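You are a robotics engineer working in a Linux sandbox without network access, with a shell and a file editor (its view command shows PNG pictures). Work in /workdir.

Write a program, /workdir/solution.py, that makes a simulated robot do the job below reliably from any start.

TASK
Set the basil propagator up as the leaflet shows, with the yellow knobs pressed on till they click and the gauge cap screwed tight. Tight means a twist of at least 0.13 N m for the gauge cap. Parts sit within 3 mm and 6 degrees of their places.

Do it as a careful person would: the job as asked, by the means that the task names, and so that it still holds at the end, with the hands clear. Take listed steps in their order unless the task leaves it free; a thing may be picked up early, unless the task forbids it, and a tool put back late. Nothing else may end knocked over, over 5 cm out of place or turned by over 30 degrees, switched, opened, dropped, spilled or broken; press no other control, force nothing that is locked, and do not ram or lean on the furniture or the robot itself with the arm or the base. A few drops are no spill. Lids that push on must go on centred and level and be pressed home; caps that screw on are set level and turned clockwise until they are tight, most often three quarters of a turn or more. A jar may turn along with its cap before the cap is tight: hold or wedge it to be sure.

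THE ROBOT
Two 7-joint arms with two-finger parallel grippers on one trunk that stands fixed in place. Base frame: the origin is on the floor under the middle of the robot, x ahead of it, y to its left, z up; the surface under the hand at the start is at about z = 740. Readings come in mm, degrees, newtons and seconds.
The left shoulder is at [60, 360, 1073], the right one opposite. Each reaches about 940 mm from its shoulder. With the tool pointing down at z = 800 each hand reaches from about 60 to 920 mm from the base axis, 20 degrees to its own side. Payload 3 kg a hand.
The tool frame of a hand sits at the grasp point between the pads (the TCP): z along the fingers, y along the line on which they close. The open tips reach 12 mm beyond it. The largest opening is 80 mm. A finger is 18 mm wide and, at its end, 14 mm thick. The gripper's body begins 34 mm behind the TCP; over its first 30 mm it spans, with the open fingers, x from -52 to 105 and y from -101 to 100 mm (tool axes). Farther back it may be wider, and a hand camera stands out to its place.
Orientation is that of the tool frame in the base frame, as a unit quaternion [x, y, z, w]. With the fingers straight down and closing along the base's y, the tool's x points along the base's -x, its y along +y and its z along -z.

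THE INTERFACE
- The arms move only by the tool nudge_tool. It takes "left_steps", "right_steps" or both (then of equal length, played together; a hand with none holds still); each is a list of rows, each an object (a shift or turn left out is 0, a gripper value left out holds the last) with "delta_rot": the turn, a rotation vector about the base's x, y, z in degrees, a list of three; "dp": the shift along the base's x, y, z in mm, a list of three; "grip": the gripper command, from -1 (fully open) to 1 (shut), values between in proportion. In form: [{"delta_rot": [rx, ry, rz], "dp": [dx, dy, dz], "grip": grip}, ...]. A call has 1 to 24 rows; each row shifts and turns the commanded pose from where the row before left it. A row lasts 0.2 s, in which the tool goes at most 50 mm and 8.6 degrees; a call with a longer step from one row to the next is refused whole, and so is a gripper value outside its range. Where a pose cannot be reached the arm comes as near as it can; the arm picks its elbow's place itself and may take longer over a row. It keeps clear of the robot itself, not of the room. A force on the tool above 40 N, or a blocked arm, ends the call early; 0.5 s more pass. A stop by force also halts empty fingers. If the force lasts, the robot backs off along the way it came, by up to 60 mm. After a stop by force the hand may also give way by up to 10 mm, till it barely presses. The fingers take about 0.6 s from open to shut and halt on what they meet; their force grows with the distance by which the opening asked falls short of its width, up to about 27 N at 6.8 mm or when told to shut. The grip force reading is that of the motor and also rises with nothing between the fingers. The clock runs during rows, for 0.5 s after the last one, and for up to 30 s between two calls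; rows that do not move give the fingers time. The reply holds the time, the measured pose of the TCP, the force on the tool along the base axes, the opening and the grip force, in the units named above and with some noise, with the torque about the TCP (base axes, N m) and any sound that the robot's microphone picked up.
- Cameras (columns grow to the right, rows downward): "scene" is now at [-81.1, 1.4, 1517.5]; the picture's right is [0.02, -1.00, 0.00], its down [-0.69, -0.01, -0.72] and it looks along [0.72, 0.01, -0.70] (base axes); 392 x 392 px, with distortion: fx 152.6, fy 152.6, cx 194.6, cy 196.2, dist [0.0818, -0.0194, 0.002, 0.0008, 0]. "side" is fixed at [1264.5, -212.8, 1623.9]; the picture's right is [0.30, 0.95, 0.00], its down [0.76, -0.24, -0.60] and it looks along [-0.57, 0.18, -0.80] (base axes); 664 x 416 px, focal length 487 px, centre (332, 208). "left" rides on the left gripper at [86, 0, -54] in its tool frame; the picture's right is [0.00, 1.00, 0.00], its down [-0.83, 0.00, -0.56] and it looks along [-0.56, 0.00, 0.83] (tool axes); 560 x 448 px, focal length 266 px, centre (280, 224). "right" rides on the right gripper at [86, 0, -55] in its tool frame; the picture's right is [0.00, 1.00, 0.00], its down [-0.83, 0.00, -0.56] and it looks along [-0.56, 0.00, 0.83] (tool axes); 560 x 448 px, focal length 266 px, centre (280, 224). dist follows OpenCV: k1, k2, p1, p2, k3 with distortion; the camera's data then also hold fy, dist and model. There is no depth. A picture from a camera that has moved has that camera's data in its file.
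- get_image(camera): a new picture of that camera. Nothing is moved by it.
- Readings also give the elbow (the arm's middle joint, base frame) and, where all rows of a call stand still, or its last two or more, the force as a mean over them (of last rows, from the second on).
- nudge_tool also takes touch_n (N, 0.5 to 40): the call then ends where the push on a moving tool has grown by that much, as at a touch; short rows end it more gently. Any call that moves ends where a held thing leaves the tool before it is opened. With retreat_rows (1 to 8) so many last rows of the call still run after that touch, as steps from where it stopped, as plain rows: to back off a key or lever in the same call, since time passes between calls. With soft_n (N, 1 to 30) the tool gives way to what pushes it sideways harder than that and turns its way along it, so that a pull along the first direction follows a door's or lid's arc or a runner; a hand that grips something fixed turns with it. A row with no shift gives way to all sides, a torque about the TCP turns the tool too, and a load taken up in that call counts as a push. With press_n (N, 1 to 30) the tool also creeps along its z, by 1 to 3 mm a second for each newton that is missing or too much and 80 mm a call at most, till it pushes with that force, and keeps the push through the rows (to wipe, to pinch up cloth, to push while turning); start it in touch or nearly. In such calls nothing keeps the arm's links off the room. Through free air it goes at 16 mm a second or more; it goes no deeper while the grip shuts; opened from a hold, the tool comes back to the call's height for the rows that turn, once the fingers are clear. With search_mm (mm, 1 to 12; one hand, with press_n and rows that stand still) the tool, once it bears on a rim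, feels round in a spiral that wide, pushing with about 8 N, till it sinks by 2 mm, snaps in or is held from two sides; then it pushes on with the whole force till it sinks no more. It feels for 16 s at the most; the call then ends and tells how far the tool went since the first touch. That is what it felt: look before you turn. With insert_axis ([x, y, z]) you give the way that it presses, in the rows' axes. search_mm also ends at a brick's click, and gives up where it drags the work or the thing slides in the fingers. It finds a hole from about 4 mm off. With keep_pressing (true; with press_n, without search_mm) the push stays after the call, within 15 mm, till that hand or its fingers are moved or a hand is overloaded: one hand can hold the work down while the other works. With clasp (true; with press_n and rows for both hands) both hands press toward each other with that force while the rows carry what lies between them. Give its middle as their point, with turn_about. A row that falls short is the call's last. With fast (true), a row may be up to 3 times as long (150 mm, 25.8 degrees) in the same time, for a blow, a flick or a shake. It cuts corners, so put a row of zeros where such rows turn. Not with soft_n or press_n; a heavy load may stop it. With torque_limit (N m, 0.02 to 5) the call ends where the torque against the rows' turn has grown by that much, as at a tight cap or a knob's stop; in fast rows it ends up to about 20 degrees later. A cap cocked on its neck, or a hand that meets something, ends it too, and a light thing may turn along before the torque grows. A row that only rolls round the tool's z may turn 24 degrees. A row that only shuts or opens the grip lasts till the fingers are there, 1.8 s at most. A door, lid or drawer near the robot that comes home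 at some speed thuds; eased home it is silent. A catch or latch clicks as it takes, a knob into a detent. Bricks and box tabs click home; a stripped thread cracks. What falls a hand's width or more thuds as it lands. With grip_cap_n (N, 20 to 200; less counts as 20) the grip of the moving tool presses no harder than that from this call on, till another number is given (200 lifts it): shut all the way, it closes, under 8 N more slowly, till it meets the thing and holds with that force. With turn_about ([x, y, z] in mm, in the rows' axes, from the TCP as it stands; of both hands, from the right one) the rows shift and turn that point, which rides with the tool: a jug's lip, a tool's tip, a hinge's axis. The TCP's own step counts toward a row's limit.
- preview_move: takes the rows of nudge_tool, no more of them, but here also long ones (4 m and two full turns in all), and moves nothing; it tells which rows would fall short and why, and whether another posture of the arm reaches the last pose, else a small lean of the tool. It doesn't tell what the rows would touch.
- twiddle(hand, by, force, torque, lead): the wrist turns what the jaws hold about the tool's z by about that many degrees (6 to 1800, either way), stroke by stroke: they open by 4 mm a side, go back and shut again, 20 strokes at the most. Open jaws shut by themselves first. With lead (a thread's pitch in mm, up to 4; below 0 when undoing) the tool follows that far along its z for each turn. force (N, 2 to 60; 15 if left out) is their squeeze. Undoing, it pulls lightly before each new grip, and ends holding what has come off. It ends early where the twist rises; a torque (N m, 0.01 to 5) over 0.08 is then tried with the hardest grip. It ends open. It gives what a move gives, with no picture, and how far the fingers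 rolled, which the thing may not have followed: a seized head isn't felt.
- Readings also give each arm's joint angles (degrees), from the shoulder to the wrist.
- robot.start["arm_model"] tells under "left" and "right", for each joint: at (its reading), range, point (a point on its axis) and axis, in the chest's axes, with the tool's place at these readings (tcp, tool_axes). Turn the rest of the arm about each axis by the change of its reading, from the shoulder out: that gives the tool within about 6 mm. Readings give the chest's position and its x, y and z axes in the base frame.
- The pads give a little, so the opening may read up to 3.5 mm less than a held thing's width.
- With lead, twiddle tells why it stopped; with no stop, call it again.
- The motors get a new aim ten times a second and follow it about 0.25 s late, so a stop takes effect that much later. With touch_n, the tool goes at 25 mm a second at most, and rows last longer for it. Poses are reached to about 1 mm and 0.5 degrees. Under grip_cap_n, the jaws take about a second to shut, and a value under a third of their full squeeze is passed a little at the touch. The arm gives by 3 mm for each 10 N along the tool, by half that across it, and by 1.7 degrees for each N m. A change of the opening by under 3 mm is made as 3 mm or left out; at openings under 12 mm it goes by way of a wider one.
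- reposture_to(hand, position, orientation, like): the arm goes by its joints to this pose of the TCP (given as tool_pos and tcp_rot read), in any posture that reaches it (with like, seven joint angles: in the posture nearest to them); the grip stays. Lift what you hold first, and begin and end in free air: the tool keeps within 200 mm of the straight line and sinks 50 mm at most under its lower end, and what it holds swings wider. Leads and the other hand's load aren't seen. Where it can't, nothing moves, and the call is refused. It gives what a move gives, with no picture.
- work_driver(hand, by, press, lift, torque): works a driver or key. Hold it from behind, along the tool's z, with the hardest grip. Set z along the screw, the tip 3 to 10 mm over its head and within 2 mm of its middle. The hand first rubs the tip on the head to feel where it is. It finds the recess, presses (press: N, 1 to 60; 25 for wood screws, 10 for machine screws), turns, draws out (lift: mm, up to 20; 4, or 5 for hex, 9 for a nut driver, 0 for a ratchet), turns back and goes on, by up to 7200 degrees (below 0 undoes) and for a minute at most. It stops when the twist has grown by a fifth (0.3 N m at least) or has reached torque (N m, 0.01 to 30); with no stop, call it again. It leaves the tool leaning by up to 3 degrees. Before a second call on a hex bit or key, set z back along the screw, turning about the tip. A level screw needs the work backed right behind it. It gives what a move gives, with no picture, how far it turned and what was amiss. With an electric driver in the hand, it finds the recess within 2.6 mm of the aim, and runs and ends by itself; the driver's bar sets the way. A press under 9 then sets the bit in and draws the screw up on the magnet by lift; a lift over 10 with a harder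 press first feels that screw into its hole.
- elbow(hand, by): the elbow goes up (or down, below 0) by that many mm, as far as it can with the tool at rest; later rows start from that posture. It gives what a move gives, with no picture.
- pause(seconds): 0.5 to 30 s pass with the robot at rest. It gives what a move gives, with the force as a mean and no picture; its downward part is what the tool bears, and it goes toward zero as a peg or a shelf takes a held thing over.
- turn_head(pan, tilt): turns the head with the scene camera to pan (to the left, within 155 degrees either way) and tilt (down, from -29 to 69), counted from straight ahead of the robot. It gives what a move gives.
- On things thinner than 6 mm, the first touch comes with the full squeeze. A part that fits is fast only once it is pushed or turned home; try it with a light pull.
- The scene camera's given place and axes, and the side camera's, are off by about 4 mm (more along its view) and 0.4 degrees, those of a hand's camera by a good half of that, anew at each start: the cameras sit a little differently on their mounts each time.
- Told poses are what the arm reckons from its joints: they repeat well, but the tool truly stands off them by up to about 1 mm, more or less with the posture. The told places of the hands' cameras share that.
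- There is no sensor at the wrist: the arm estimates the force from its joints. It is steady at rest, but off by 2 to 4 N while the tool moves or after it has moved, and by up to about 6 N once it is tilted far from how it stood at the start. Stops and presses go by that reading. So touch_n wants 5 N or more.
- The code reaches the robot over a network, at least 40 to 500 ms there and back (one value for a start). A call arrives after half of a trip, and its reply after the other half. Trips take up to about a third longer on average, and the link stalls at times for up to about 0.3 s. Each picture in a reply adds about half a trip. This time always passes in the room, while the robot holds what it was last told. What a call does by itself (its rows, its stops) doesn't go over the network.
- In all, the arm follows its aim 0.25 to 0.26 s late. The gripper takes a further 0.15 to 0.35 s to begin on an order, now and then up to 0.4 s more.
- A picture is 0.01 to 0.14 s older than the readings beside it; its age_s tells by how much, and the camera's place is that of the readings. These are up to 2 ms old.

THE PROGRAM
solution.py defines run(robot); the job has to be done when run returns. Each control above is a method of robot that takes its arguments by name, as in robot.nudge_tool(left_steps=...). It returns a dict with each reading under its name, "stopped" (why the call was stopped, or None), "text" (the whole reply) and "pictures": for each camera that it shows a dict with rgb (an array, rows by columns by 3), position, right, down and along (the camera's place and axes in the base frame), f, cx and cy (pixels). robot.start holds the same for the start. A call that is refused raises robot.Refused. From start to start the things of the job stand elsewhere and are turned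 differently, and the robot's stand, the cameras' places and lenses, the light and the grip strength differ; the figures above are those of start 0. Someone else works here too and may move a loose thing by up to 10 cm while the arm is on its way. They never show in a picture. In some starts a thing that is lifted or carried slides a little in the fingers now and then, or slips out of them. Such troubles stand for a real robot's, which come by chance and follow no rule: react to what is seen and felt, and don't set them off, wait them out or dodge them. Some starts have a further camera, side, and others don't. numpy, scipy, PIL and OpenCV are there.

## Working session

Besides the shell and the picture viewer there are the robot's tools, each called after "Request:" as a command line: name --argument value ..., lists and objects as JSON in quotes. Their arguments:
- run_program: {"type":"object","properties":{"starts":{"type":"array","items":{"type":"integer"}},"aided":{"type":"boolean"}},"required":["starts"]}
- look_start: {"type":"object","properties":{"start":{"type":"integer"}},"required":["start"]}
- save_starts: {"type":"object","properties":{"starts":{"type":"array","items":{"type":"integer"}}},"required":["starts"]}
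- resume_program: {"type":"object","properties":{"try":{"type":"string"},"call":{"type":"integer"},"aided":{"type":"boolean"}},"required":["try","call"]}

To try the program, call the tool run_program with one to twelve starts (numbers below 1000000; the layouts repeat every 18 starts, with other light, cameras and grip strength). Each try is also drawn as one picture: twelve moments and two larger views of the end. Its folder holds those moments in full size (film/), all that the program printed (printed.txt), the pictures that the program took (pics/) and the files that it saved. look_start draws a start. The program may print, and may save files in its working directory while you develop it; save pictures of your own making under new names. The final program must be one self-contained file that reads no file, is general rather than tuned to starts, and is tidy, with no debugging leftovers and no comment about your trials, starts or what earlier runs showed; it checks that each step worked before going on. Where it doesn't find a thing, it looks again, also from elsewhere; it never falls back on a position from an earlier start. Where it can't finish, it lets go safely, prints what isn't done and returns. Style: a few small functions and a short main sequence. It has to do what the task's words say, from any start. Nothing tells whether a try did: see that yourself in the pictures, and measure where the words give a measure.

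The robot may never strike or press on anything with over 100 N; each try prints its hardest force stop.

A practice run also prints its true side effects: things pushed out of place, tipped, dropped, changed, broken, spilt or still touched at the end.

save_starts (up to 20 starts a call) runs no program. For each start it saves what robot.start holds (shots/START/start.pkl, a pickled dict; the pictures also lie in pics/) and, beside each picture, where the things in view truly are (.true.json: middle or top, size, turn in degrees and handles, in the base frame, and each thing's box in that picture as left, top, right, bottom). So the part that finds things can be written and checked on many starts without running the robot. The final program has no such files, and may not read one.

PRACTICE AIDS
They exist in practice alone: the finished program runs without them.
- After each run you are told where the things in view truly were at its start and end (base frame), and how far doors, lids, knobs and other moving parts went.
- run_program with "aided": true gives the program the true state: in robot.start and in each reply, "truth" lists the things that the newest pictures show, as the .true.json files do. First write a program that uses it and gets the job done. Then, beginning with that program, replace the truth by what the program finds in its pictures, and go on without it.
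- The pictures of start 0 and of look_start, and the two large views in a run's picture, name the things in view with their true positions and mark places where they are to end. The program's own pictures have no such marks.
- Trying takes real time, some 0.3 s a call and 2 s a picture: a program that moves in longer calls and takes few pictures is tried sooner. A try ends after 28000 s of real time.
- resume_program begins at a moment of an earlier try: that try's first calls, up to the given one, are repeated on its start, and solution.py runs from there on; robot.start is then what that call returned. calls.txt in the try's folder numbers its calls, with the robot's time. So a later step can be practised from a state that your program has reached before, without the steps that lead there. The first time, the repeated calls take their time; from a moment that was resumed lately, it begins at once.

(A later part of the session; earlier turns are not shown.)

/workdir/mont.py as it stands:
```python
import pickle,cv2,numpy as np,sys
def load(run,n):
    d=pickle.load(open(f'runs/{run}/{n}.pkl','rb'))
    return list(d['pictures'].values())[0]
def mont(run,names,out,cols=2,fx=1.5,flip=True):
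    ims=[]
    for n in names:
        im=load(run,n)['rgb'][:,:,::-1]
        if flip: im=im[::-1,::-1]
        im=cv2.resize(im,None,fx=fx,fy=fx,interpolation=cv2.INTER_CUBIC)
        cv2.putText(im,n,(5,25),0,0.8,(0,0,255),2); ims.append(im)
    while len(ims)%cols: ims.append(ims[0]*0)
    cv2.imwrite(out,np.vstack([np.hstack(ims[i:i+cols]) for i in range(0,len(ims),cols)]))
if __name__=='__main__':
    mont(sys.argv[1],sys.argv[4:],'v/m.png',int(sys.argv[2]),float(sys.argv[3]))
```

Request:
run_program --starts '[100,101,102,103,104,105,106,107,108]'

```text
start 100: the program ran to its end; ended at 9 s after 11 calls; force stops 0; side effects: none; picture: runs/006_start100/film.png
truly, at the start (base frame, mm): propagator tank middle [766.0, 4.0, 778.0], turned -21.0 degrees; planting deck middle [656.0, 297.0, 758.0], turned -92.0 degrees; level float middle [837.0, 341.0, 796.0], turned -92.0 degrees; seedling pot middle [584.0, -217.0, 766.0], turned -90.0 degrees; basil seedling middle [584.0, -299.0, 780.0], turned 180.0 degrees; clear dome middle [583.0, -384.0, 776.0], turned -90.0 degrees; seedling pot middle [662.0, -217.0, 766.0], turned -90.0 degrees; basil seedling middle [662.0, -299.0, 780.0], turned -145.0 degrees; clear dome middle [661.0, -384.0, 776.0], turned -90.0 degrees; seedling pot middle [740.0, -217.0, 766.0], turned -90.0 degrees; basil seedling middle [740.0, -299.0, 780.0], turned -110.0 degrees; clear dome middle [739.0, -384.0, 776.0], turned -90.0 degrees; seedling pot middle [818.0, -217.0, 766.0], turned -90.0 degrees; basil seedling middle [818.0, -299.0, 780.0], turned -75.0 degrees; clear dome middle [817.0, -384.0, 776.0], turned -90.0 degrees; locking knob middle [783.0, 319.0, 751.0], turned -4.0 degrees
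truly, at the end (base frame, mm): propagator tank middle [766.0, 4.0, 778.0], turned -21.0 degrees; planting deck middle [656.0, 297.0, 758.0], turned -92.0 degrees; level float middle [837.0, 341.0, 796.0], turned -92.0 degrees; seedling pot middle [584.0, -217.0, 766.0], turned -90.0 degrees; basil seedling middle [584.0, -299.0, 780.0], turned 180.0 degrees; clear dome middle [583.0, -384.0, 776.0], turned -90.0 degrees; seedling pot middle [662.0, -217.0, 766.0], turned -90.0 degrees; basil seedling middle [662.0, -299.0, 780.0], turned -145.0 degrees; clear dome middle [661.0, -384.0, 776.0], turned -90.0 degrees; seedling pot middle [740.0, -217.0, 766.0], turned -90.0 degrees; basil seedling middle [740.0, -299.0, 780.0], turned -110.0 degrees; clear dome middle [739.0, -384.0, 776.0], turned -90.0 degrees; seedling pot middle [818.0, -217.0, 766.0], turned -90.0 degrees; basil seedling middle [818.0, -299.0, 780.0], turned -75.0 degrees; clear dome middle [817.0, -384.0, 776.0], turned -90.0 degrees; locking knob middle [783.0, 319.0, 751.0], turned -4.0 degrees
right go [ 560 -330 1010] err [ 0.2 -0.5  0.5] [0.1 0.  0.1] F [1.6, -0.4, 0.5] w 80.0 t 1.5 []
left go [ 574.1  230.  1001.8] err [-0.6  0.1  0. ] [-0.1  0.  -0. ] F [-1.9, 0.5, 2.7] w 80.0 t 2.7 []
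left go [754.1 300.  941.8] err [ 0.8 -0.1  0.4] [-0.1  0.2 -0.1] F [0.0, -0.7, 0.8] w 80.0 t 4.4 []
right go [ 574.1 -250.  1001.8] err [ 0.1  0.4 -0.7] [-0.2  0.1 -0.1] F [0.2, -0.4, -0.3] w 80.0 t 5.5 []
right go [ 654.1 -380.   961.8] err [ 0.1 -0.3  1. ] [0.1 0.1 0. ] F [0.6, 0.6, 1.2] w 80.0 t 7.1 []
right go [630.4 -80.  973.7] err [-0.1  0.1 -0.1] [-0.1 -0.2  0.1] F [1.3, -1.8, -0.4] w 80.0 t 9.2 []
[4.0, 29.0, 1.2, 100.3, -2.1, 40.8, 6.4] [18.8, 18.8, 8.4, 109.6, -6.9, 47.4, 31.0]

start 101: the program ran to its end; ended at 11 s after 11 calls; force stops 0; side effects: none; picture: runs/006_start101/film.png
truly, at the start (base frame, mm): propagator tank middle [809.0, -38.0, 778.0], turned -84.0 degrees; planting deck middle [661.0, 252.0, 758.0], turned -93.0 degrees; level float middle [843.0, 292.0, 796.0], turned -93.0 degrees; seedling pot middle [624.0, -265.0, 766.0], turned -84.0 degrees; basil seedling middle [632.0, -347.0, 780.0], turned -174.0 degrees; clear dome middle [641.0, -432.0, 776.0], turned -84.0 degrees; seedling pot middle [701.0, -257.0, 766.0], turned -84.0 degrees; basil seedling middle [710.0, -339.0, 780.0], turned -139.0 degrees; clear dome middle [718.0, -424.0, 776.0], turned -84.0 degrees; seedling pot middle [779.0, -249.0, 766.0], turned -84.0 degrees; basil seedling middle [787.0, -331.0, 780.0], turned -104.0 degrees; clear dome middle [796.0, -416.0, 776.0], turned -84.0 degrees; seedling pot middle [857.0, -242.0, 766.0], turned -84.0 degrees; basil seedling middle [865.0, -323.0, 780.0], turned -69.0 degrees; clear dome middle [874.0, -408.0, 776.0], turned -84.0 degrees; locking knob middle [786.0, 292.0, 751.0], turned 156.0 degrees
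truly, at the end (base frame, mm): propagator tank middle [809.0, -38.0, 778.0], turned -84.0 degrees; planting deck middle [661.0, 252.0, 758.0], turned -93.0 degrees; level float middle [843.0, 292.0, 796.0], turned -93.0 degrees; seedling pot middle [624.0, -265.0, 766.0], turned -84.0 degrees; basil seedling middle [632.0, -347.0, 780.0], turned -174.0 degrees; clear dome middle [641.0, -432.0, 776.0], turned -84.0 degrees; seedling pot middle [701.0, -257.0, 766.0], turned -84.0 degrees; basil seedling middle [710.0, -339.0, 780.0], turned -139.0 degrees; clear dome middle [718.0, -424.0, 776.0], turned -84.0 degrees; seedling pot middle [779.0, -249.0, 766.0], turned -84.0 degrees; basil seedling middle [787.0, -331.0, 780.0], turned -104.0 degrees; clear dome middle [796.0, -416.0, 776.0], turned -84.0 degrees; seedling pot middle [857.0, -242.0, 766.0], turned -84.0 degrees; basil seedling middle [865.0, -323.0, 780.0], turned -69.0 degrees; clear dome middle [874.0, -408.0, 776.0], turned -84.0 degrees; locking knob middle [786.0, 292.0, 751.0], turned 156.0 degrees
right go [ 560 -330 1010] err [-0.5  0.4  0.4] [-0.1  0.1 -0.1] F [-0.8, 0.7, 2.1] w 79.9 t 1.2 []
left go [ 574.1  230.  1001.8] err [ 0.8 -0.6 -0.9] [-0.   0.1  0.3] F [1.6, 1.1, 0.8] w 79.9 t 3.4 []
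left go [754.1 300.  941.8] err [-0.3  0.9  1.4] [ 0.   0.  -0.3] F [0.7, 1.3, 0.1] w 79.9 t 5.9 []
right go [ 574.1 -250.  1001.8] err [ 0.6 -0.2 -0.3] [-0.2  0.1 -0.1] F [-0.7, 0.3, 1.0] w 79.9 t 7.0 []
right go [ 654.1 -380.   961.8] err [-0.2 -0.5 -0.1] [ 0.6 -0.2  0.2] F [0.6, 1.5, 0.5] w 79.9 t 8.6 []
right go [630.4 -80.  973.7] err [-1.2 -0.1  0.3] [-0.5 -0.4 -0.1] F [0.8, 0.7, -0.5] w 79.9 t 10.7 []
[6.9, 28.7, -2.0, 100.6, 0.2, 40.8, 4.8] [18.9, 18.6, 8.4, 110.0, -7.4, 47.3, 31.7]

start 102: the program ran to its end; ended at 9 s after 11 calls; force stops 0; side effects: none; picture: runs/006_start102/film.png
truly, at the start (base frame, mm): propagator tank middle [838.0, -54.0, 778.0], turned -100.0 degrees; planting deck middle [659.0, 237.0, 758.0], turned -89.0 degrees; level float middle [838.0, 290.0, 796.0], turned -89.0 degrees; seedling pot middle [620.0, -258.0, 766.0], turned -92.0 degrees; basil seedling middle [617.0, -340.0, 780.0], turned 178.0 degrees; clear dome middle [615.0, -425.0, 776.0], turned -92.0 degrees; seedling pot middle [698.0, -261.0, 766.0], turned -92.0 degrees; basil seedling middle [695.0, -343.0, 780.0], turned -147.0 degrees; clear dome middle [693.0, -428.0, 776.0], turned -92.0 degrees; seedling pot middle [776.0, -263.0, 766.0], turned -92.0 degrees; basil seedling middle [773.0, -345.0, 780.0], turned -112.0 degrees; clear dome middle [771.0, -430.0, 776.0], turned -92.0 degrees; seedling pot middle [854.0, -266.0, 766.0], turned -92.0 degrees; basil seedling middle [851.0, -348.0, 780.0], turned -77.0 degrees; clear dome middle [849.0, -433.0, 776.0], turned -92.0 degrees; locking knob middle [910.0, 240.0, 747.0], turned -78.0 degrees
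truly, at the end (base frame, mm): propagator tank middle [838.0, -54.0, 778.0], turned -100.0 degrees; planting deck middle [659.0, 237.0, 758.0], turned -89.0 degrees; level float middle [838.0, 290.0, 796.0], turned -89.0 degrees; seedling pot middle [620.0, -258.0, 766.0], turned -92.0 degrees; basil seedling middle [617.0, -340.0, 780.0], turned 178.0 degrees; clear dome middle [615.0, -425.0, 776.0], turned -92.0 degrees; seedling pot middle [698.0, -261.0, 766.0], turned -92.0 degrees; basil seedling middle [695.0, -343.0, 780.0], turned -147.0 degrees; clear dome middle [693.0, -428.0, 776.0], turned -92.0 degrees; seedling pot middle [776.0, -263.0, 766.0], turned -92.0 degrees; basil seedling middle [773.0, -345.0, 780.0], turned -112.0 degrees; clear dome middle [771.0, -430.0, 776.0], turned -92.0 degrees; seedling pot middle [854.0, -266.0, 766.0], turned -92.0 degrees; basil seedling middle [851.0, -348.0, 780.0], turned -77.0 degrees; clear dome middle [849.0, -433.0, 776.0], turned -92.0 degrees; locking knob middle [910.0, 240.0, 747.0], turned -78.0 degrees
right go [ 560 -330 1010] err [0.1 0.6 0.4] [ 0.  -0.1 -0.2] F [0.6, -1.1, -0.5] w 79.9 t 1.2 []
left go [ 574.1  230.  1001.8] err [0.1 0.6 0.5] [ 0.1 -0.2  0. ] F [0.5, 0.4, 1.1] w 79.9 t 2.2 []
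left go [754.1 300.  941.8] err [ 0.  -0.5 -0.2] [-0.3  0.1 -0.1] F [1.3, 0.7, 0.0] w 79.9 t 3.9 []
right go [ 574.1 -250.  1001.8] err [0.3 0.3 0.2] [-0.   0.   0.2] F [-0.6, -0.9, -1.0] w 79.9 t 4.9 []
right go [ 654.1 -380.   961.8] err [ 0.  -0.5 -0.3] [0.3 0.1 0.3] F [-0.9, -0.9, 1.7] w 79.9 t 6.5 []
right go [630.4 -80.  973.7] err [-0.4  0.1 -0.5] [-0.6 -0.  -0.5] F [-1.1, -1.5, 0.8] w 79.9 t 8.6 []
[3.9, 28.9, 1.3, 100.5, -1.8, 40.6, 6.1] [18.0, 19.0, 9.3, 109.4, -7.8, 47.9, 32.2]

start 103: the program ran to its end; ended at 10 s after 11 calls; force stops 0; side effects: none; picture: runs/006_start103/film.png
truly, at the start (base frame, mm): propagator tank middle [785.0, -24.0, 778.0], turned 174.0 degrees; planting deck middle [648.0, 234.0, 758.0], turned -89.0 degrees; level float middle [827.0, 288.0, 796.0], turned -89.0 degrees; seedling pot middle [619.0, -254.0, 766.0], turned -97.0 degrees; basil seedling middle [609.0, -335.0, 780.0], turned 173.0 degrees; clear dome middle [599.0, -419.0, 776.0], turned -97.0 degrees; seedling pot middle [696.0, -263.0, 766.0], turned -97.0 degrees; basil seedling middle [686.0, -344.0, 780.0], turned -152.0 degrees; clear dome middle [676.0, -429.0, 776.0], turned -97.0 degrees; seedling pot middle [773.0, -272.0, 766.0], turned -97.0 degrees; basil seedling middle [764.0, -354.0, 780.0], turned -117.0 degrees; clear dome middle [753.0, -438.0, 776.0], turned -97.0 degrees; seedling pot middle [851.0, -282.0, 766.0], turned -97.0 degrees; basil seedling middle [841.0, -363.0, 780.0], turned -82.0 degrees; clear dome middle [831.0, -447.0, 776.0], turned -97.0 degrees; locking knob middle [892.0, 259.0, 747.0], turned 36.0 degrees
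truly, at the end (base frame, mm): propagator tank middle [785.0, -24.0, 778.0], turned 174.0 degrees; planting deck middle [648.0, 234.0, 758.0], turned -89.0 degrees; level float middle [827.0, 288.0, 796.0], turned -89.0 degrees; seedling pot middle [619.0, -254.0, 766.0], turned -97.0 degrees; basil seedling middle [609.0, -335.0, 780.0], turned 173.0 degrees; clear dome middle [599.0, -419.0, 776.0], turned -97.0 degrees; seedling pot middle [696.0, -263.0, 766.0], turned -97.0 degrees; basil seedling middle [686.0, -344.0, 780.0], turned -152.0 degrees; clear dome middle [676.0, -429.0, 776.0], turned -97.0 degrees; seedling pot middle [773.0, -272.0, 766.0], turned -97.0 degrees; basil seedling middle [764.0, -354.0, 780.0], turned -117.0 degrees; clear dome middle [753.0, -438.0, 776.0], turned -97.0 degrees; seedling pot middle [851.0, -282.0, 766.0], turned -97.0 degrees; basil seedling middle [841.0, -363.0, 780.0], turned -82.0 degrees; clear dome middle [831.0, -447.0, 776.0], turned -97.0 degrees; locking knob middle [892.0, 259.0, 747.0], turned 36.0 degrees
right go [ 560 -330 1010] err [ 0.2 -0.1  0.5] [ 0.  -0.2 -0.1] F [0.0, 0.4, 1.5] w 80.0 t 1.2 []
left go [ 574.1  230.  1001.8] err [-0.5  0.3  0.7] [-0.2 -0.2 -0.1] F [1.2, -1.0, 0.7] w 80.0 t 2.6 []
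left go [754.1 300.  941.8] err [ 0.1 -0.4  0. ] [0.1 0.2 0.1] F [0.1, -0.5, -1.4] w 80.0 t 4.4 []
right go [ 574.1 -250.  1001.8] err [ 0.3  0.5 -0.2] [-0.1  0.   0.2] F [0.4, -0.3, 1.6] w 80.0 t 5.6 []
right go [ 654.1 -380.   961.8] err [-0.1 -0.8 -0.6] [0.3 0.2 0. ] F [0.4, 0.1, 0.7] w 80.0 t 7.2 []
right go [630.4 -80.  973.7] err [-0.3  1.3  0.6] [-0.5 -0.  -0. ] F [0.6, -0.2, 1.1] w 80.0 t 9.4 []
[5.2, 29.0, -0.1, 100.4, -1.5, 40.8, 6.4] [18.7, 18.9, 8.7, 109.3, -7.5, 48.0, 31.7]

start 104: the program ran to its end; ended at 11 s after 11 calls; force stops 0; side effects: none; picture: runs/006_start104/film.png
truly, at the start (base frame, mm): propagator tank middle [694.0, -78.0, 778.0], turned 9.0 degrees; planting deck middle [681.0, 241.0, 758.0], turned -91.0 degrees; level float middle [862.0, 288.0, 796.0], turned -91.0 degrees; seedling pot middle [601.0, -262.0, 766.0], turned -91.0 degrees; basil seedling middle [599.0, -344.0, 780.0], turned 179.0 degrees; clear dome middle [597.0, -429.0, 776.0], turned -91.0 degrees; seedling pot middle [679.0, -264.0, 766.0], turned -91.0 degrees; basil seedling middle [677.0, -346.0, 780.0], turned -146.0 degrees; clear dome middle [675.0, -431.0, 776.0], turned -91.0 degrees; seedling pot middle [757.0, -266.0, 766.0], turned -91.0 degrees; basil seedling middle [755.0, -348.0, 780.0], turned -111.0 degrees; clear dome middle [753.0, -433.0, 776.0], turned -91.0 degrees; seedling pot middle [835.0, -268.0, 766.0], turned -91.0 degrees; basil seedling middle [833.0, -350.0, 780.0], turned -76.0 degrees; clear dome middle [831.0, -435.0, 776.0], turned -91.0 degrees; locking knob middle [895.0, 338.0, 751.0], turned -57.0 degrees
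truly, at the end (base frame, mm): propagator tank middle [694.0, -78.0, 778.0], turned 9.0 degrees; planting deck middle [681.0, 241.0, 758.0], turned -91.0 degrees; level float middle [862.0, 288.0, 796.0], turned -91.0 degrees; seedling pot middle [601.0, -262.0, 766.0], turned -91.0 degrees; basil seedling middle [599.0, -344.0, 780.0], turned 179.0 degrees; clear dome middle [597.0, -429.0, 776.0], turned -91.0 degrees; seedling pot middle [679.0, -264.0, 766.0], turned -91.0 degrees; basil seedling middle [677.0, -346.0, 780.0], turned -146.0 degrees; clear dome middle [675.0, -431.0, 776.0], turned -91.0 degrees; seedling pot middle [757.0, -266.0, 766.0], turned -91.0 degrees; basil seedling middle [755.0, -348.0, 780.0], turned -111.0 degrees; clear dome middle [753.0, -433.0, 776.0], turned -91.0 degrees; seedling pot middle [835.0, -268.0, 766.0], turned -91.0 degrees; basil seedling middle [833.0, -350.0, 780.0], turned -76.0 degrees; clear dome middle [831.0, -435.0, 776.0], turned -91.0 degrees; locking knob middle [895.0, 338.0, 751.0], turned -57.0 degrees
right go [ 560 -330 1010] err [-0.6  0.1 -0.4] [-0.3  0.4 -0.1] F [-0.7, -1.0, 1.4] w 80.0 t 1.4 []
left go [ 574.1  230.  1001.8] err [-0.3  0.5  0.2] [ 0.1  0.  -0.1] F [-0.1, 0.1, -1.4] w 80.0 t 2.8 []
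left go [754.1 300.  941.8] err [ 1.  -1.3 -0.1] [ 0.2  0.2 -0.1] F [-0.7, -0.6, 0.9] w 80.0 t 4.4 []
right go [ 574.1 -250.  1001.8] err [-0.3 -0.7 -0.2] [ 0.2 -0.4 -0.2] F [1.2, -1.1, 0.5] w 80.0 t 6.2 []
right go [ 654.1 -380.   961.8] err [ 0.6  1.1 -0.1] [ 0.2  0.  -0.1] F [0.3, -0.5, 1.0] w 80.0 t 8.4 []
right go [630.4 -80.  973.7] err [-0.5 -1.6  0.2] [-0.2  0.1  0.2] F [0.6, -0.1, 0.0] w 80.0 t 11.2 []
[4.4, 29.1, 0.8, 100.1, -2.2, 41.0, 6.5] [15.7, 18.9, 11.6, 109.6, -8.3, 47.9, 31.8]

start 105: the program ran to its end; ended at 15 s after 11 calls; force stops 0; side effects: none; picture: runs/006_start105/film.png
truly, at the start (base frame, mm): propagator tank middle [736.0, -60.0, 778.0], turned 86.0 degrees; planting deck middle [665.0, 237.0, 758.0], turned -87.0 degrees; level float middle [843.0, 295.0, 796.0], turned -87.0 degrees; seedling pot middle [593.0, -273.0, 766.0], turned -91.0 degrees; basil seedling middle [592.0, -355.0, 780.0], turned 179.0 degrees; clear dome middle [591.0, -440.0, 776.0], turned -91.0 degrees; seedling pot middle [671.0, -274.0, 766.0], turned -91.0 degrees; basil seedling middle [670.0, -356.0, 780.0], turned -146.0 degrees; clear dome middle [669.0, -441.0, 776.0], turned -91.0 degrees; seedling pot middle [749.0, -275.0, 766.0], turned -91.0 degrees; basil seedling middle [748.0, -357.0, 780.0], turned -111.0 degrees; clear dome middle [747.0, -442.0, 776.0], turned -91.0 degrees; seedling pot middle [827.0, -276.0, 766.0], turned -91.0 degrees; basil seedling middle [826.0, -358.0, 780.0], turned -76.0 degrees; clear dome middle [825.0, -443.0, 776.0], turned -91.0 degrees; locking knob middle [864.0, 363.0, 751.0], turned 92.0 degrees
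truly, at the end (base frame, mm): propagator tank middle [736.0, -60.0, 778.0], turned 86.0 degrees; planting deck middle [665.0, 237.0, 758.0], turned -87.0 degrees; level float middle [843.0, 295.0, 796.0], turned -87.0 degrees; seedling pot middle [593.0, -273.0, 766.0], turned -91.0 degrees; basil seedling middle [592.0, -355.0, 780.0], turned 179.0 degrees; clear dome middle [591.0, -440.0, 776.0], turned -91.0 degrees; seedling pot middle [671.0, -274.0, 766.0], turned -91.0 degrees; basil seedling middle [670.0, -356.0, 780.0], turned -146.0 degrees; clear dome middle [669.0, -441.0, 776.0], turned -91.0 degrees; seedling pot middle [749.0, -275.0, 766.0], turned -91.0 degrees; basil seedling middle [748.0, -357.0, 780.0], turned -111.0 degrees; clear dome middle [747.0, -442.0, 776.0], turned -91.0 degrees; seedling pot middle [827.0, -276.0, 766.0], turned -91.0 degrees; basil seedling middle [826.0, -358.0, 780.0], turned -76.0 degrees; clear dome middle [825.0, -443.0, 776.0], turned -91.0 degrees; locking knob middle [864.0, 363.0, 751.0], turned 92.0 degrees
right go [ 560 -330 1010] err [-0.7 -1.3 -0.6] [-0.1  0.1  0.1] F [0.1, 0.9, 0.0] w 80.2 t 3.3 []
left go [ 574.1  230.  1001.8] err [ 0.3 -0.2  0.1] [-0.2 -0.1 -0.1] F [-0.9, -0.2, 0.6] w 80.2 t 5.8 []
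left go [754.1 300.  941.8] err [0.3 0.1 0.4] [ 0.4  0.1 -0.1] F [-1.0, -2.0, 1.7] w 80.2 t 7.5 []
right go [ 574.1 -250.  1001.8] err [ 1.   1.2 -0.3] [ 0.1 -0.3 -0.2] F [-0.4, -1.2, -0.1] w 80.2 t 9.4 []
right go [ 654.1 -380.   961.8] err [-0.4  1.8  0.5] [0. 0. 0.] F [0.0, 0.3, 0.0] w 80.2 t 11.6 []
right go [630.4 -80.  973.7] err [ 0.4 -2.4 -0.2] [-0.1  0.2  0.1] F [1.4, 1.9, -0.2] w 80.2 t 14.5 []
[-15.2, 31.0, 22.9, 100.1, -18.9, 42.3, 16.7] [-10.4, 23.7, 40.1, 108.9, -22.6, 50.4, 40.7]

start 106: the program ran to its end; ended at 16 s after 11 calls; force stops 0; side effects: none; picture: runs/006_start106/film.png
truly, at the start (base frame, mm): propagator tank middle [791.0, -49.0, 778.0], turned -16.0 degrees; planting deck middle [684.0, 241.0, 758.0], turned -87.0 degrees; level float middle [861.0, 300.0, 796.0], turned -87.0 degrees; seedling pot middle [609.0, -272.0, 766.0], turned -91.0 degrees; basil seedling middle [607.0, -354.0, 780.0], turned 179.0 degrees; clear dome middle [605.0, -439.0, 776.0], turned -91.0 degrees; seedling pot middle [686.0, -274.0, 766.0], turned -91.0 degrees; basil seedling middle [685.0, -356.0, 780.0], turned -146.0 degrees; clear dome middle [683.0, -441.0, 776.0], turned -91.0 degrees; seedling pot middle [764.0, -275.0, 766.0], turned -91.0 degrees; basil seedling middle [763.0, -357.0, 780.0], turned -111.0 degrees; clear dome middle [761.0, -442.0, 776.0], turned -91.0 degrees; seedling pot middle [842.0, -277.0, 766.0], turned -91.0 degrees; basil seedling middle [841.0, -359.0, 780.0], turned -76.0 degrees; clear dome middle [839.0, -444.0, 776.0], turned -91.0 degrees; locking knob middle [828.0, 370.0, 751.0], turned -85.0 degrees
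truly, at the end (base frame, mm): propagator tank middle [791.0, -49.0, 778.0], turned -16.0 degrees; planting deck middle [684.0, 241.0, 758.0], turned -87.0 degrees; level float middle [861.0, 300.0, 796.0], turned -87.0 degrees; seedling pot middle [609.0, -272.0, 766.0], turned -91.0 degrees; basil seedling middle [607.0, -354.0, 780.0], turned 179.0 degrees; clear dome middle [605.0, -439.0, 776.0], turned -91.0 degrees; seedling pot middle [686.0, -274.0, 766.0], turned -91.0 degrees; basil seedling middle [685.0, -356.0, 780.0], turned -146.0 degrees; clear dome middle [683.0, -441.0, 776.0], turned -91.0 degrees; seedling pot middle [764.0, -275.0, 766.0], turned -91.0 degrees; basil seedling middle [763.0, -357.0, 780.0], turned -111.0 degrees; clear dome middle [761.0, -442.0, 776.0], turned -91.0 degrees; seedling pot middle [842.0, -277.0, 766.0], turned -91.0 degrees; basil seedling middle [841.0, -359.0, 780.0], turned -76.0 degrees; clear dome middle [839.0, -444.0, 776.0], turned -91.0 degrees; locking knob middle [828.0, 370.0, 751.0], turned -85.0 degrees
right go [ 560 -330 1010] err [0.  0.1 0. ] [-0.1  0.4 -0. ] F [0.1, 0.1, 0.0] w 80.0 t 1.2 []
left go [ 574.1  230.  1001.8] err [0.1 0.8 0.1] [ 0.   0.  -0.1] F [-0.9, 0.6, -1.2] w 80.0 t 4.5 []
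left go [754.1 300.  941.8] err [ 0.  -1.6  1.1] [ 0.   0.  -0.1] F [-0.9, 1.1, -1.5] w 80.0 t 7.3 []
right go [ 574.1 -250.  1001.8] err [-0.5 -0.7 -0.3] [-0.1  0.  -0. ] F [-0.3, -0.1, -1.1] w 80.0 t 9.5 []
right go [ 654.1 -380.   961.8] err [-0.1  1.6  0.4] [-0.1  0.  -0. ] F [0.4, -0.3, 0.8] w 80.0 t 12.1 []
right go [630.4 -80.  973.7] err [ 0.6 -2.3  0.4] [ 0.2 -0.2  0.1] F [-0.7, 0.1, -2.1] w 80.0 t 15.3 []
[-15.2, 31.0, 23.1, 99.9, -18.4, 42.5, 16.4] [14.9, 18.8, 12.2, 109.9, -8.2, 47.3, 31.6]

start 107: the program ran to its end; ended at 12 s after 11 calls; force stops 0; side effects: none; picture: runs/006_start107/film.png
truly, at the start (base frame, mm): propagator tank middle [782.0, -51.0, 778.0], turned 4.0 degrees; planting deck middle [667.0, 248.0, 758.0], turned -88.0 degrees; level float middle [845.0, 303.0, 796.0], turned -88.0 degrees; seedling pot middle [616.0, -267.0, 766.0], turned -92.0 degrees; basil seedling middle [614.0, -349.0, 780.0], turned 178.0 degrees; clear dome middle [611.0, -434.0, 776.0], turned -92.0 degrees; seedling pot middle [694.0, -270.0, 766.0], turned -92.0 degrees; basil seedling middle [692.0, -351.0, 780.0], turned -147.0 degrees; clear dome middle [689.0, -436.0, 776.0], turned -92.0 degrees; seedling pot middle [772.0, -272.0, 766.0], turned -92.0 degrees; basil seedling middle [770.0, -354.0, 780.0], turned -112.0 degrees; clear dome middle [767.0, -439.0, 776.0], turned -92.0 degrees; seedling pot middle [850.0, -274.0, 766.0], turned -92.0 degrees; basil seedling middle [847.0, -356.0, 780.0], turned -77.0 degrees; clear dome middle [845.0, -441.0, 776.0], turned -92.0 degrees; locking knob middle [870.0, 355.0, 751.0], turned 137.0 degrees
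truly, at the end (base frame, mm): propagator tank middle [782.0, -51.0, 778.0], turned 4.0 degrees; planting deck middle [667.0, 248.0, 758.0], turned -88.0 degrees; level float middle [845.0, 303.0, 796.0], turned -88.0 degrees; seedling pot middle [616.0, -267.0, 766.0], turned -92.0 degrees; basil seedling middle [614.0, -349.0, 780.0], turned 178.0 degrees; clear dome middle [611.0, -434.0, 776.0], turned -92.0 degrees; seedling pot middle [694.0, -270.0, 766.0], turned -92.0 degrees; basil seedling middle [692.0, -351.0, 780.0], turned -147.0 degrees; clear dome middle [689.0, -436.0, 776.0], turned -92.0 degrees; seedling pot middle [772.0, -272.0, 766.0], turned -92.0 degrees; basil seedling middle [770.0, -354.0, 780.0], turned -112.0 degrees; clear dome middle [767.0, -439.0, 776.0], turned -92.0 degrees; seedling pot middle [850.0, -274.0, 766.0], turned -92.0 degrees; basil seedling middle [847.0, -356.0, 780.0], turned -77.0 degrees; clear dome middle [845.0, -441.0, 776.0], turned -92.0 degrees; locking knob middle [870.0, 355.0, 751.0], turned 137.0 degrees
right go [ 560 -330 1010] err [ 0.5  1.2 -0.4] [-0.4  0.2 -0.2] F [-1.4, -1.1, 1.5] w 80.1 t 2.8 []
left go [ 574.1  230.  1001.8] err [-0.3  0.6 -0.6] [-0.1  0.2  0.1] F [-0.3, 0.4, 0.7] w 80.1 t 4.3 []
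left go [754.1 300.  941.8] err [0.8 0.1 0.6] [0.  0.2 0. ] F [-0.8, -1.4, 0.7] w 80.1 t 6.2 []
right go [ 574.1 -250.  1001.8] err [0.5 0.2 0. ] [ 0.1  0.2 -0.2] F [-1.7, -0.9, 0.3] w 80.1 t 7.5 []
right go [ 654.1 -380.   961.8] err [ 0.1  0.  -0.7] [ 0.2 -0.2 -0.2] F [-0.6, 1.0, 0.0] w 80.1 t 9.3 []
right go [630.4 -80.  973.7] err [ 0.  -0.1  0.7] [-0.  -0.   0.3] F [-2.1, -0.8, 0.8] w 80.1 t 11.6 []
[8.9, 28.9, -4.3, 100.7, 1.7, 40.2, 4.2] [-10.3, 23.8, 40.3, 108.9, -22.9, 50.2, 40.9]

start 108: the program ran to its end; ended at 10 s after 11 calls; force stops 0; side effects: none; picture: runs/006_start108/film.png
truly, at the start (base frame, mm): propagator tank middle [698.0, -28.0, 778.0], turned -175.0 degrees; planting deck middle [670.0, 291.0, 758.0], turned -90.0 degrees; level float middle [850.0, 341.0, 796.0], turned -90.0 degrees; seedling pot middle [633.0, -224.0, 766.0], turned -89.0 degrees; basil seedling middle [635.0, -306.0, 780.0], turned -179.0 degrees; clear dome middle [637.0, -391.0, 776.0], turned -89.0 degrees; seedling pot middle [711.0, -222.0, 766.0], turned -89.0 degrees; basil seedling middle [713.0, -304.0, 780.0], turned -144.0 degrees; clear dome middle [715.0, -389.0, 776.0], turned -89.0 degrees; seedling pot middle [789.0, -221.0, 766.0], turned -89.0 degrees; basil seedling middle [791.0, -303.0, 780.0], turned -109.0 degrees; clear dome middle [793.0, -388.0, 776.0], turned -89.0 degrees; seedling pot middle [867.0, -219.0, 766.0], turned -89.0 degrees; basil seedling middle [869.0, -301.0, 780.0], turned -74.0 degrees; clear dome middle [871.0, -386.0, 776.0], turned -89.0 degrees; locking knob middle [813.0, 418.0, 751.0], turned -134.0 degrees
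truly, at the end (base frame, mm): propagator tank middle [698.0, -28.0, 778.0], turned -175.0 degrees; planting deck middle [670.0, 291.0, 758.0], turned -90.0 degrees; level float middle [850.0, 341.0, 796.0], turned -90.0 degrees; seedling pot middle [633.0, -224.0, 766.0], turned -89.0 degrees; basil seedling middle [635.0, -306.0, 780.0], turned -179.0 degrees; clear dome middle [637.0, -391.0, 776.0], turned -89.0 degrees; seedling pot middle [711.0, -222.0, 766.0], turned -89.0 degrees; basil seedling middle [713.0, -304.0, 780.0], turned -144.0 degrees; clear dome middle [715.0, -389.0, 776.0], turned -89.0 degrees; seedling pot middle [789.0, -221.0, 766.0], turned -89.0 degrees; basil seedling middle [791.0, -303.0, 780.0], turned -109.0 degrees; clear dome middle [793.0, -388.0, 776.0], turned -89.0 degrees; seedling pot middle [867.0, -219.0, 766.0], turned -89.0 degrees; basil seedling middle [869.0, -301.0, 780.0], turned -74.0 degrees; clear dome middle [871.0, -386.0, 776.0], turned -89.0 degrees; locking knob middle [813.0, 418.0, 751.0], turned -134.0 degrees
right go [ 560 -330 1010] err [-0.1 -0.2 -0.4] [ 0.1  0.1 -0.2] F [1.5, -1.5, 0.1] w 80.0 t 1.0 []
left go [ 574.1  230.  1001.8] err [-0.2  0.2  0.2] [-0.   0.1  0.1] F [-0.1, 0.2, -0.2] w 80.0 t 2.6 []
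left go [754.1 300.  941.8] err [-0.2 -0.7  0.4] [0.1 0.2 0.1] F [0.9, -0.2, 1.0] w 80.0 t 4.5 []
right go [ 574.1 -250.  1001.8] err [0.6 0.7 0.2] [-0.4  0.1 -0.2] F [1.4, 1.4, 0.8] w 80.0 t 5.8 []
right go [ 654.1 -380.   961.8] err [-0.6 -0.7 -0.4] [ 0.5 -0.2  0. ] F [0.6, -0.9, -0.2] w 80.0 t 7.5 []
right go [630.4 -80.  973.7] err [0.3 0.6 0.4] [-0.5 -0.   0.3] F [3.3, 0.5, -0.5] w 80.0 t 9.7 []
[9.6, 28.9, -5.0, 100.7, 2.1, 40.4, 4.0] [16.1, 19.1, 11.4, 109.3, -8.6, 47.9, 31.9]
```

```bash
ls /workdir/runs
```

```text
002_start1
003_start0
004_start0
005_start0
006_start100
006_start101
006_start102
006_start103
006_start104
006_start105
006_start106
006_start107
006_start108
```

```bash
cd /workdir; sed -i 's/^        print(h,.go.*$/        pass/; s/^    print(b.last.*$/    pass/' solution.py; python3 -c "
from mont import *
ims=[]
for s in range(100,109):
    for n in ['L0','R0']:
        im=load(f'006_start{s}',n)['rgb'][::-1,::-1,::-1][:380].copy(); cv2.putText(im,f'{s}{n}',(5,25),0,0.8,(0,0,255),2); ims.append(im)
ims=ims[:16]
cv2.imwrite('v/a.png',cv2.resize(np.vstack([np.hstack(ims[i:i+4]) for i in range(0,16,4)]),None,fx=.85,fy=.85,interpolation=cv2.INTER_AREA))
for s in range(100,109):
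    p=load(f'006_start{s}','L0'); print(s,p['f'],p['cx'],p['cy'],p['rgb'].shape,list(p.keys())[7:], list(pickle.load(open('shots/0/start.pkl','rb'))['pictures']))
" | cut -c1-90; ls runs/006_start10*/pics/000_side.png
```

```text
100 265.8 280.0 224.0 (448, 560, 3) ['age_s', 'rgb'] ['scene', 'right', 'left', 'side']
101 265.8 280.0 224.0 (448, 560, 3) ['age_s', 'rgb'] ['scene', 'right', 'left', 'side']
102 265.8 280.0 224.0 (448, 560, 3) ['age_s', 'rgb'] ['scene', 'right', 'left', 'side']
103 265.8 280.0 224.0 (448, 560, 3) ['age_s', 'rgb'] ['scene', 'right', 'left', 'side']
104 265.8 280.0 224.0 (448, 560, 3) ['age_s', 'rgb'] ['scene', 'right', 'left', 'side']
105 265.8 280.0 224.0 (448, 560, 3) ['age_s', 'rgb'] ['scene', 'right', 'left', 'side']
106 265.8 280.0 224.0 (448, 560, 3) ['age_s', 'rgb'] ['scene', 'right', 'left', 'side']
107 265.8 280.0 224.0 (448, 560, 3) ['age_s', 'rgb'] ['scene', 'right', 'left', 'side']
108 265.8 280.0 224.0 (448, 560, 3) ['age_s', 'rgb'] ['scene', 'right', 'left', 'side']
runs/006_start100/pics/000_side.png
runs/006_start101/pics/000_side.png
runs/006_start102/pics/000_side.png
runs/006_start103/pics/000_side.png
runs/006_start104/pics/000_side.png
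runs/006_start105/pics/000_side.png
runs/006_start106/pics/000_side.png
runs/006_start107/pics/000_side.png
runs/006_start108/pics/000_side.png
```

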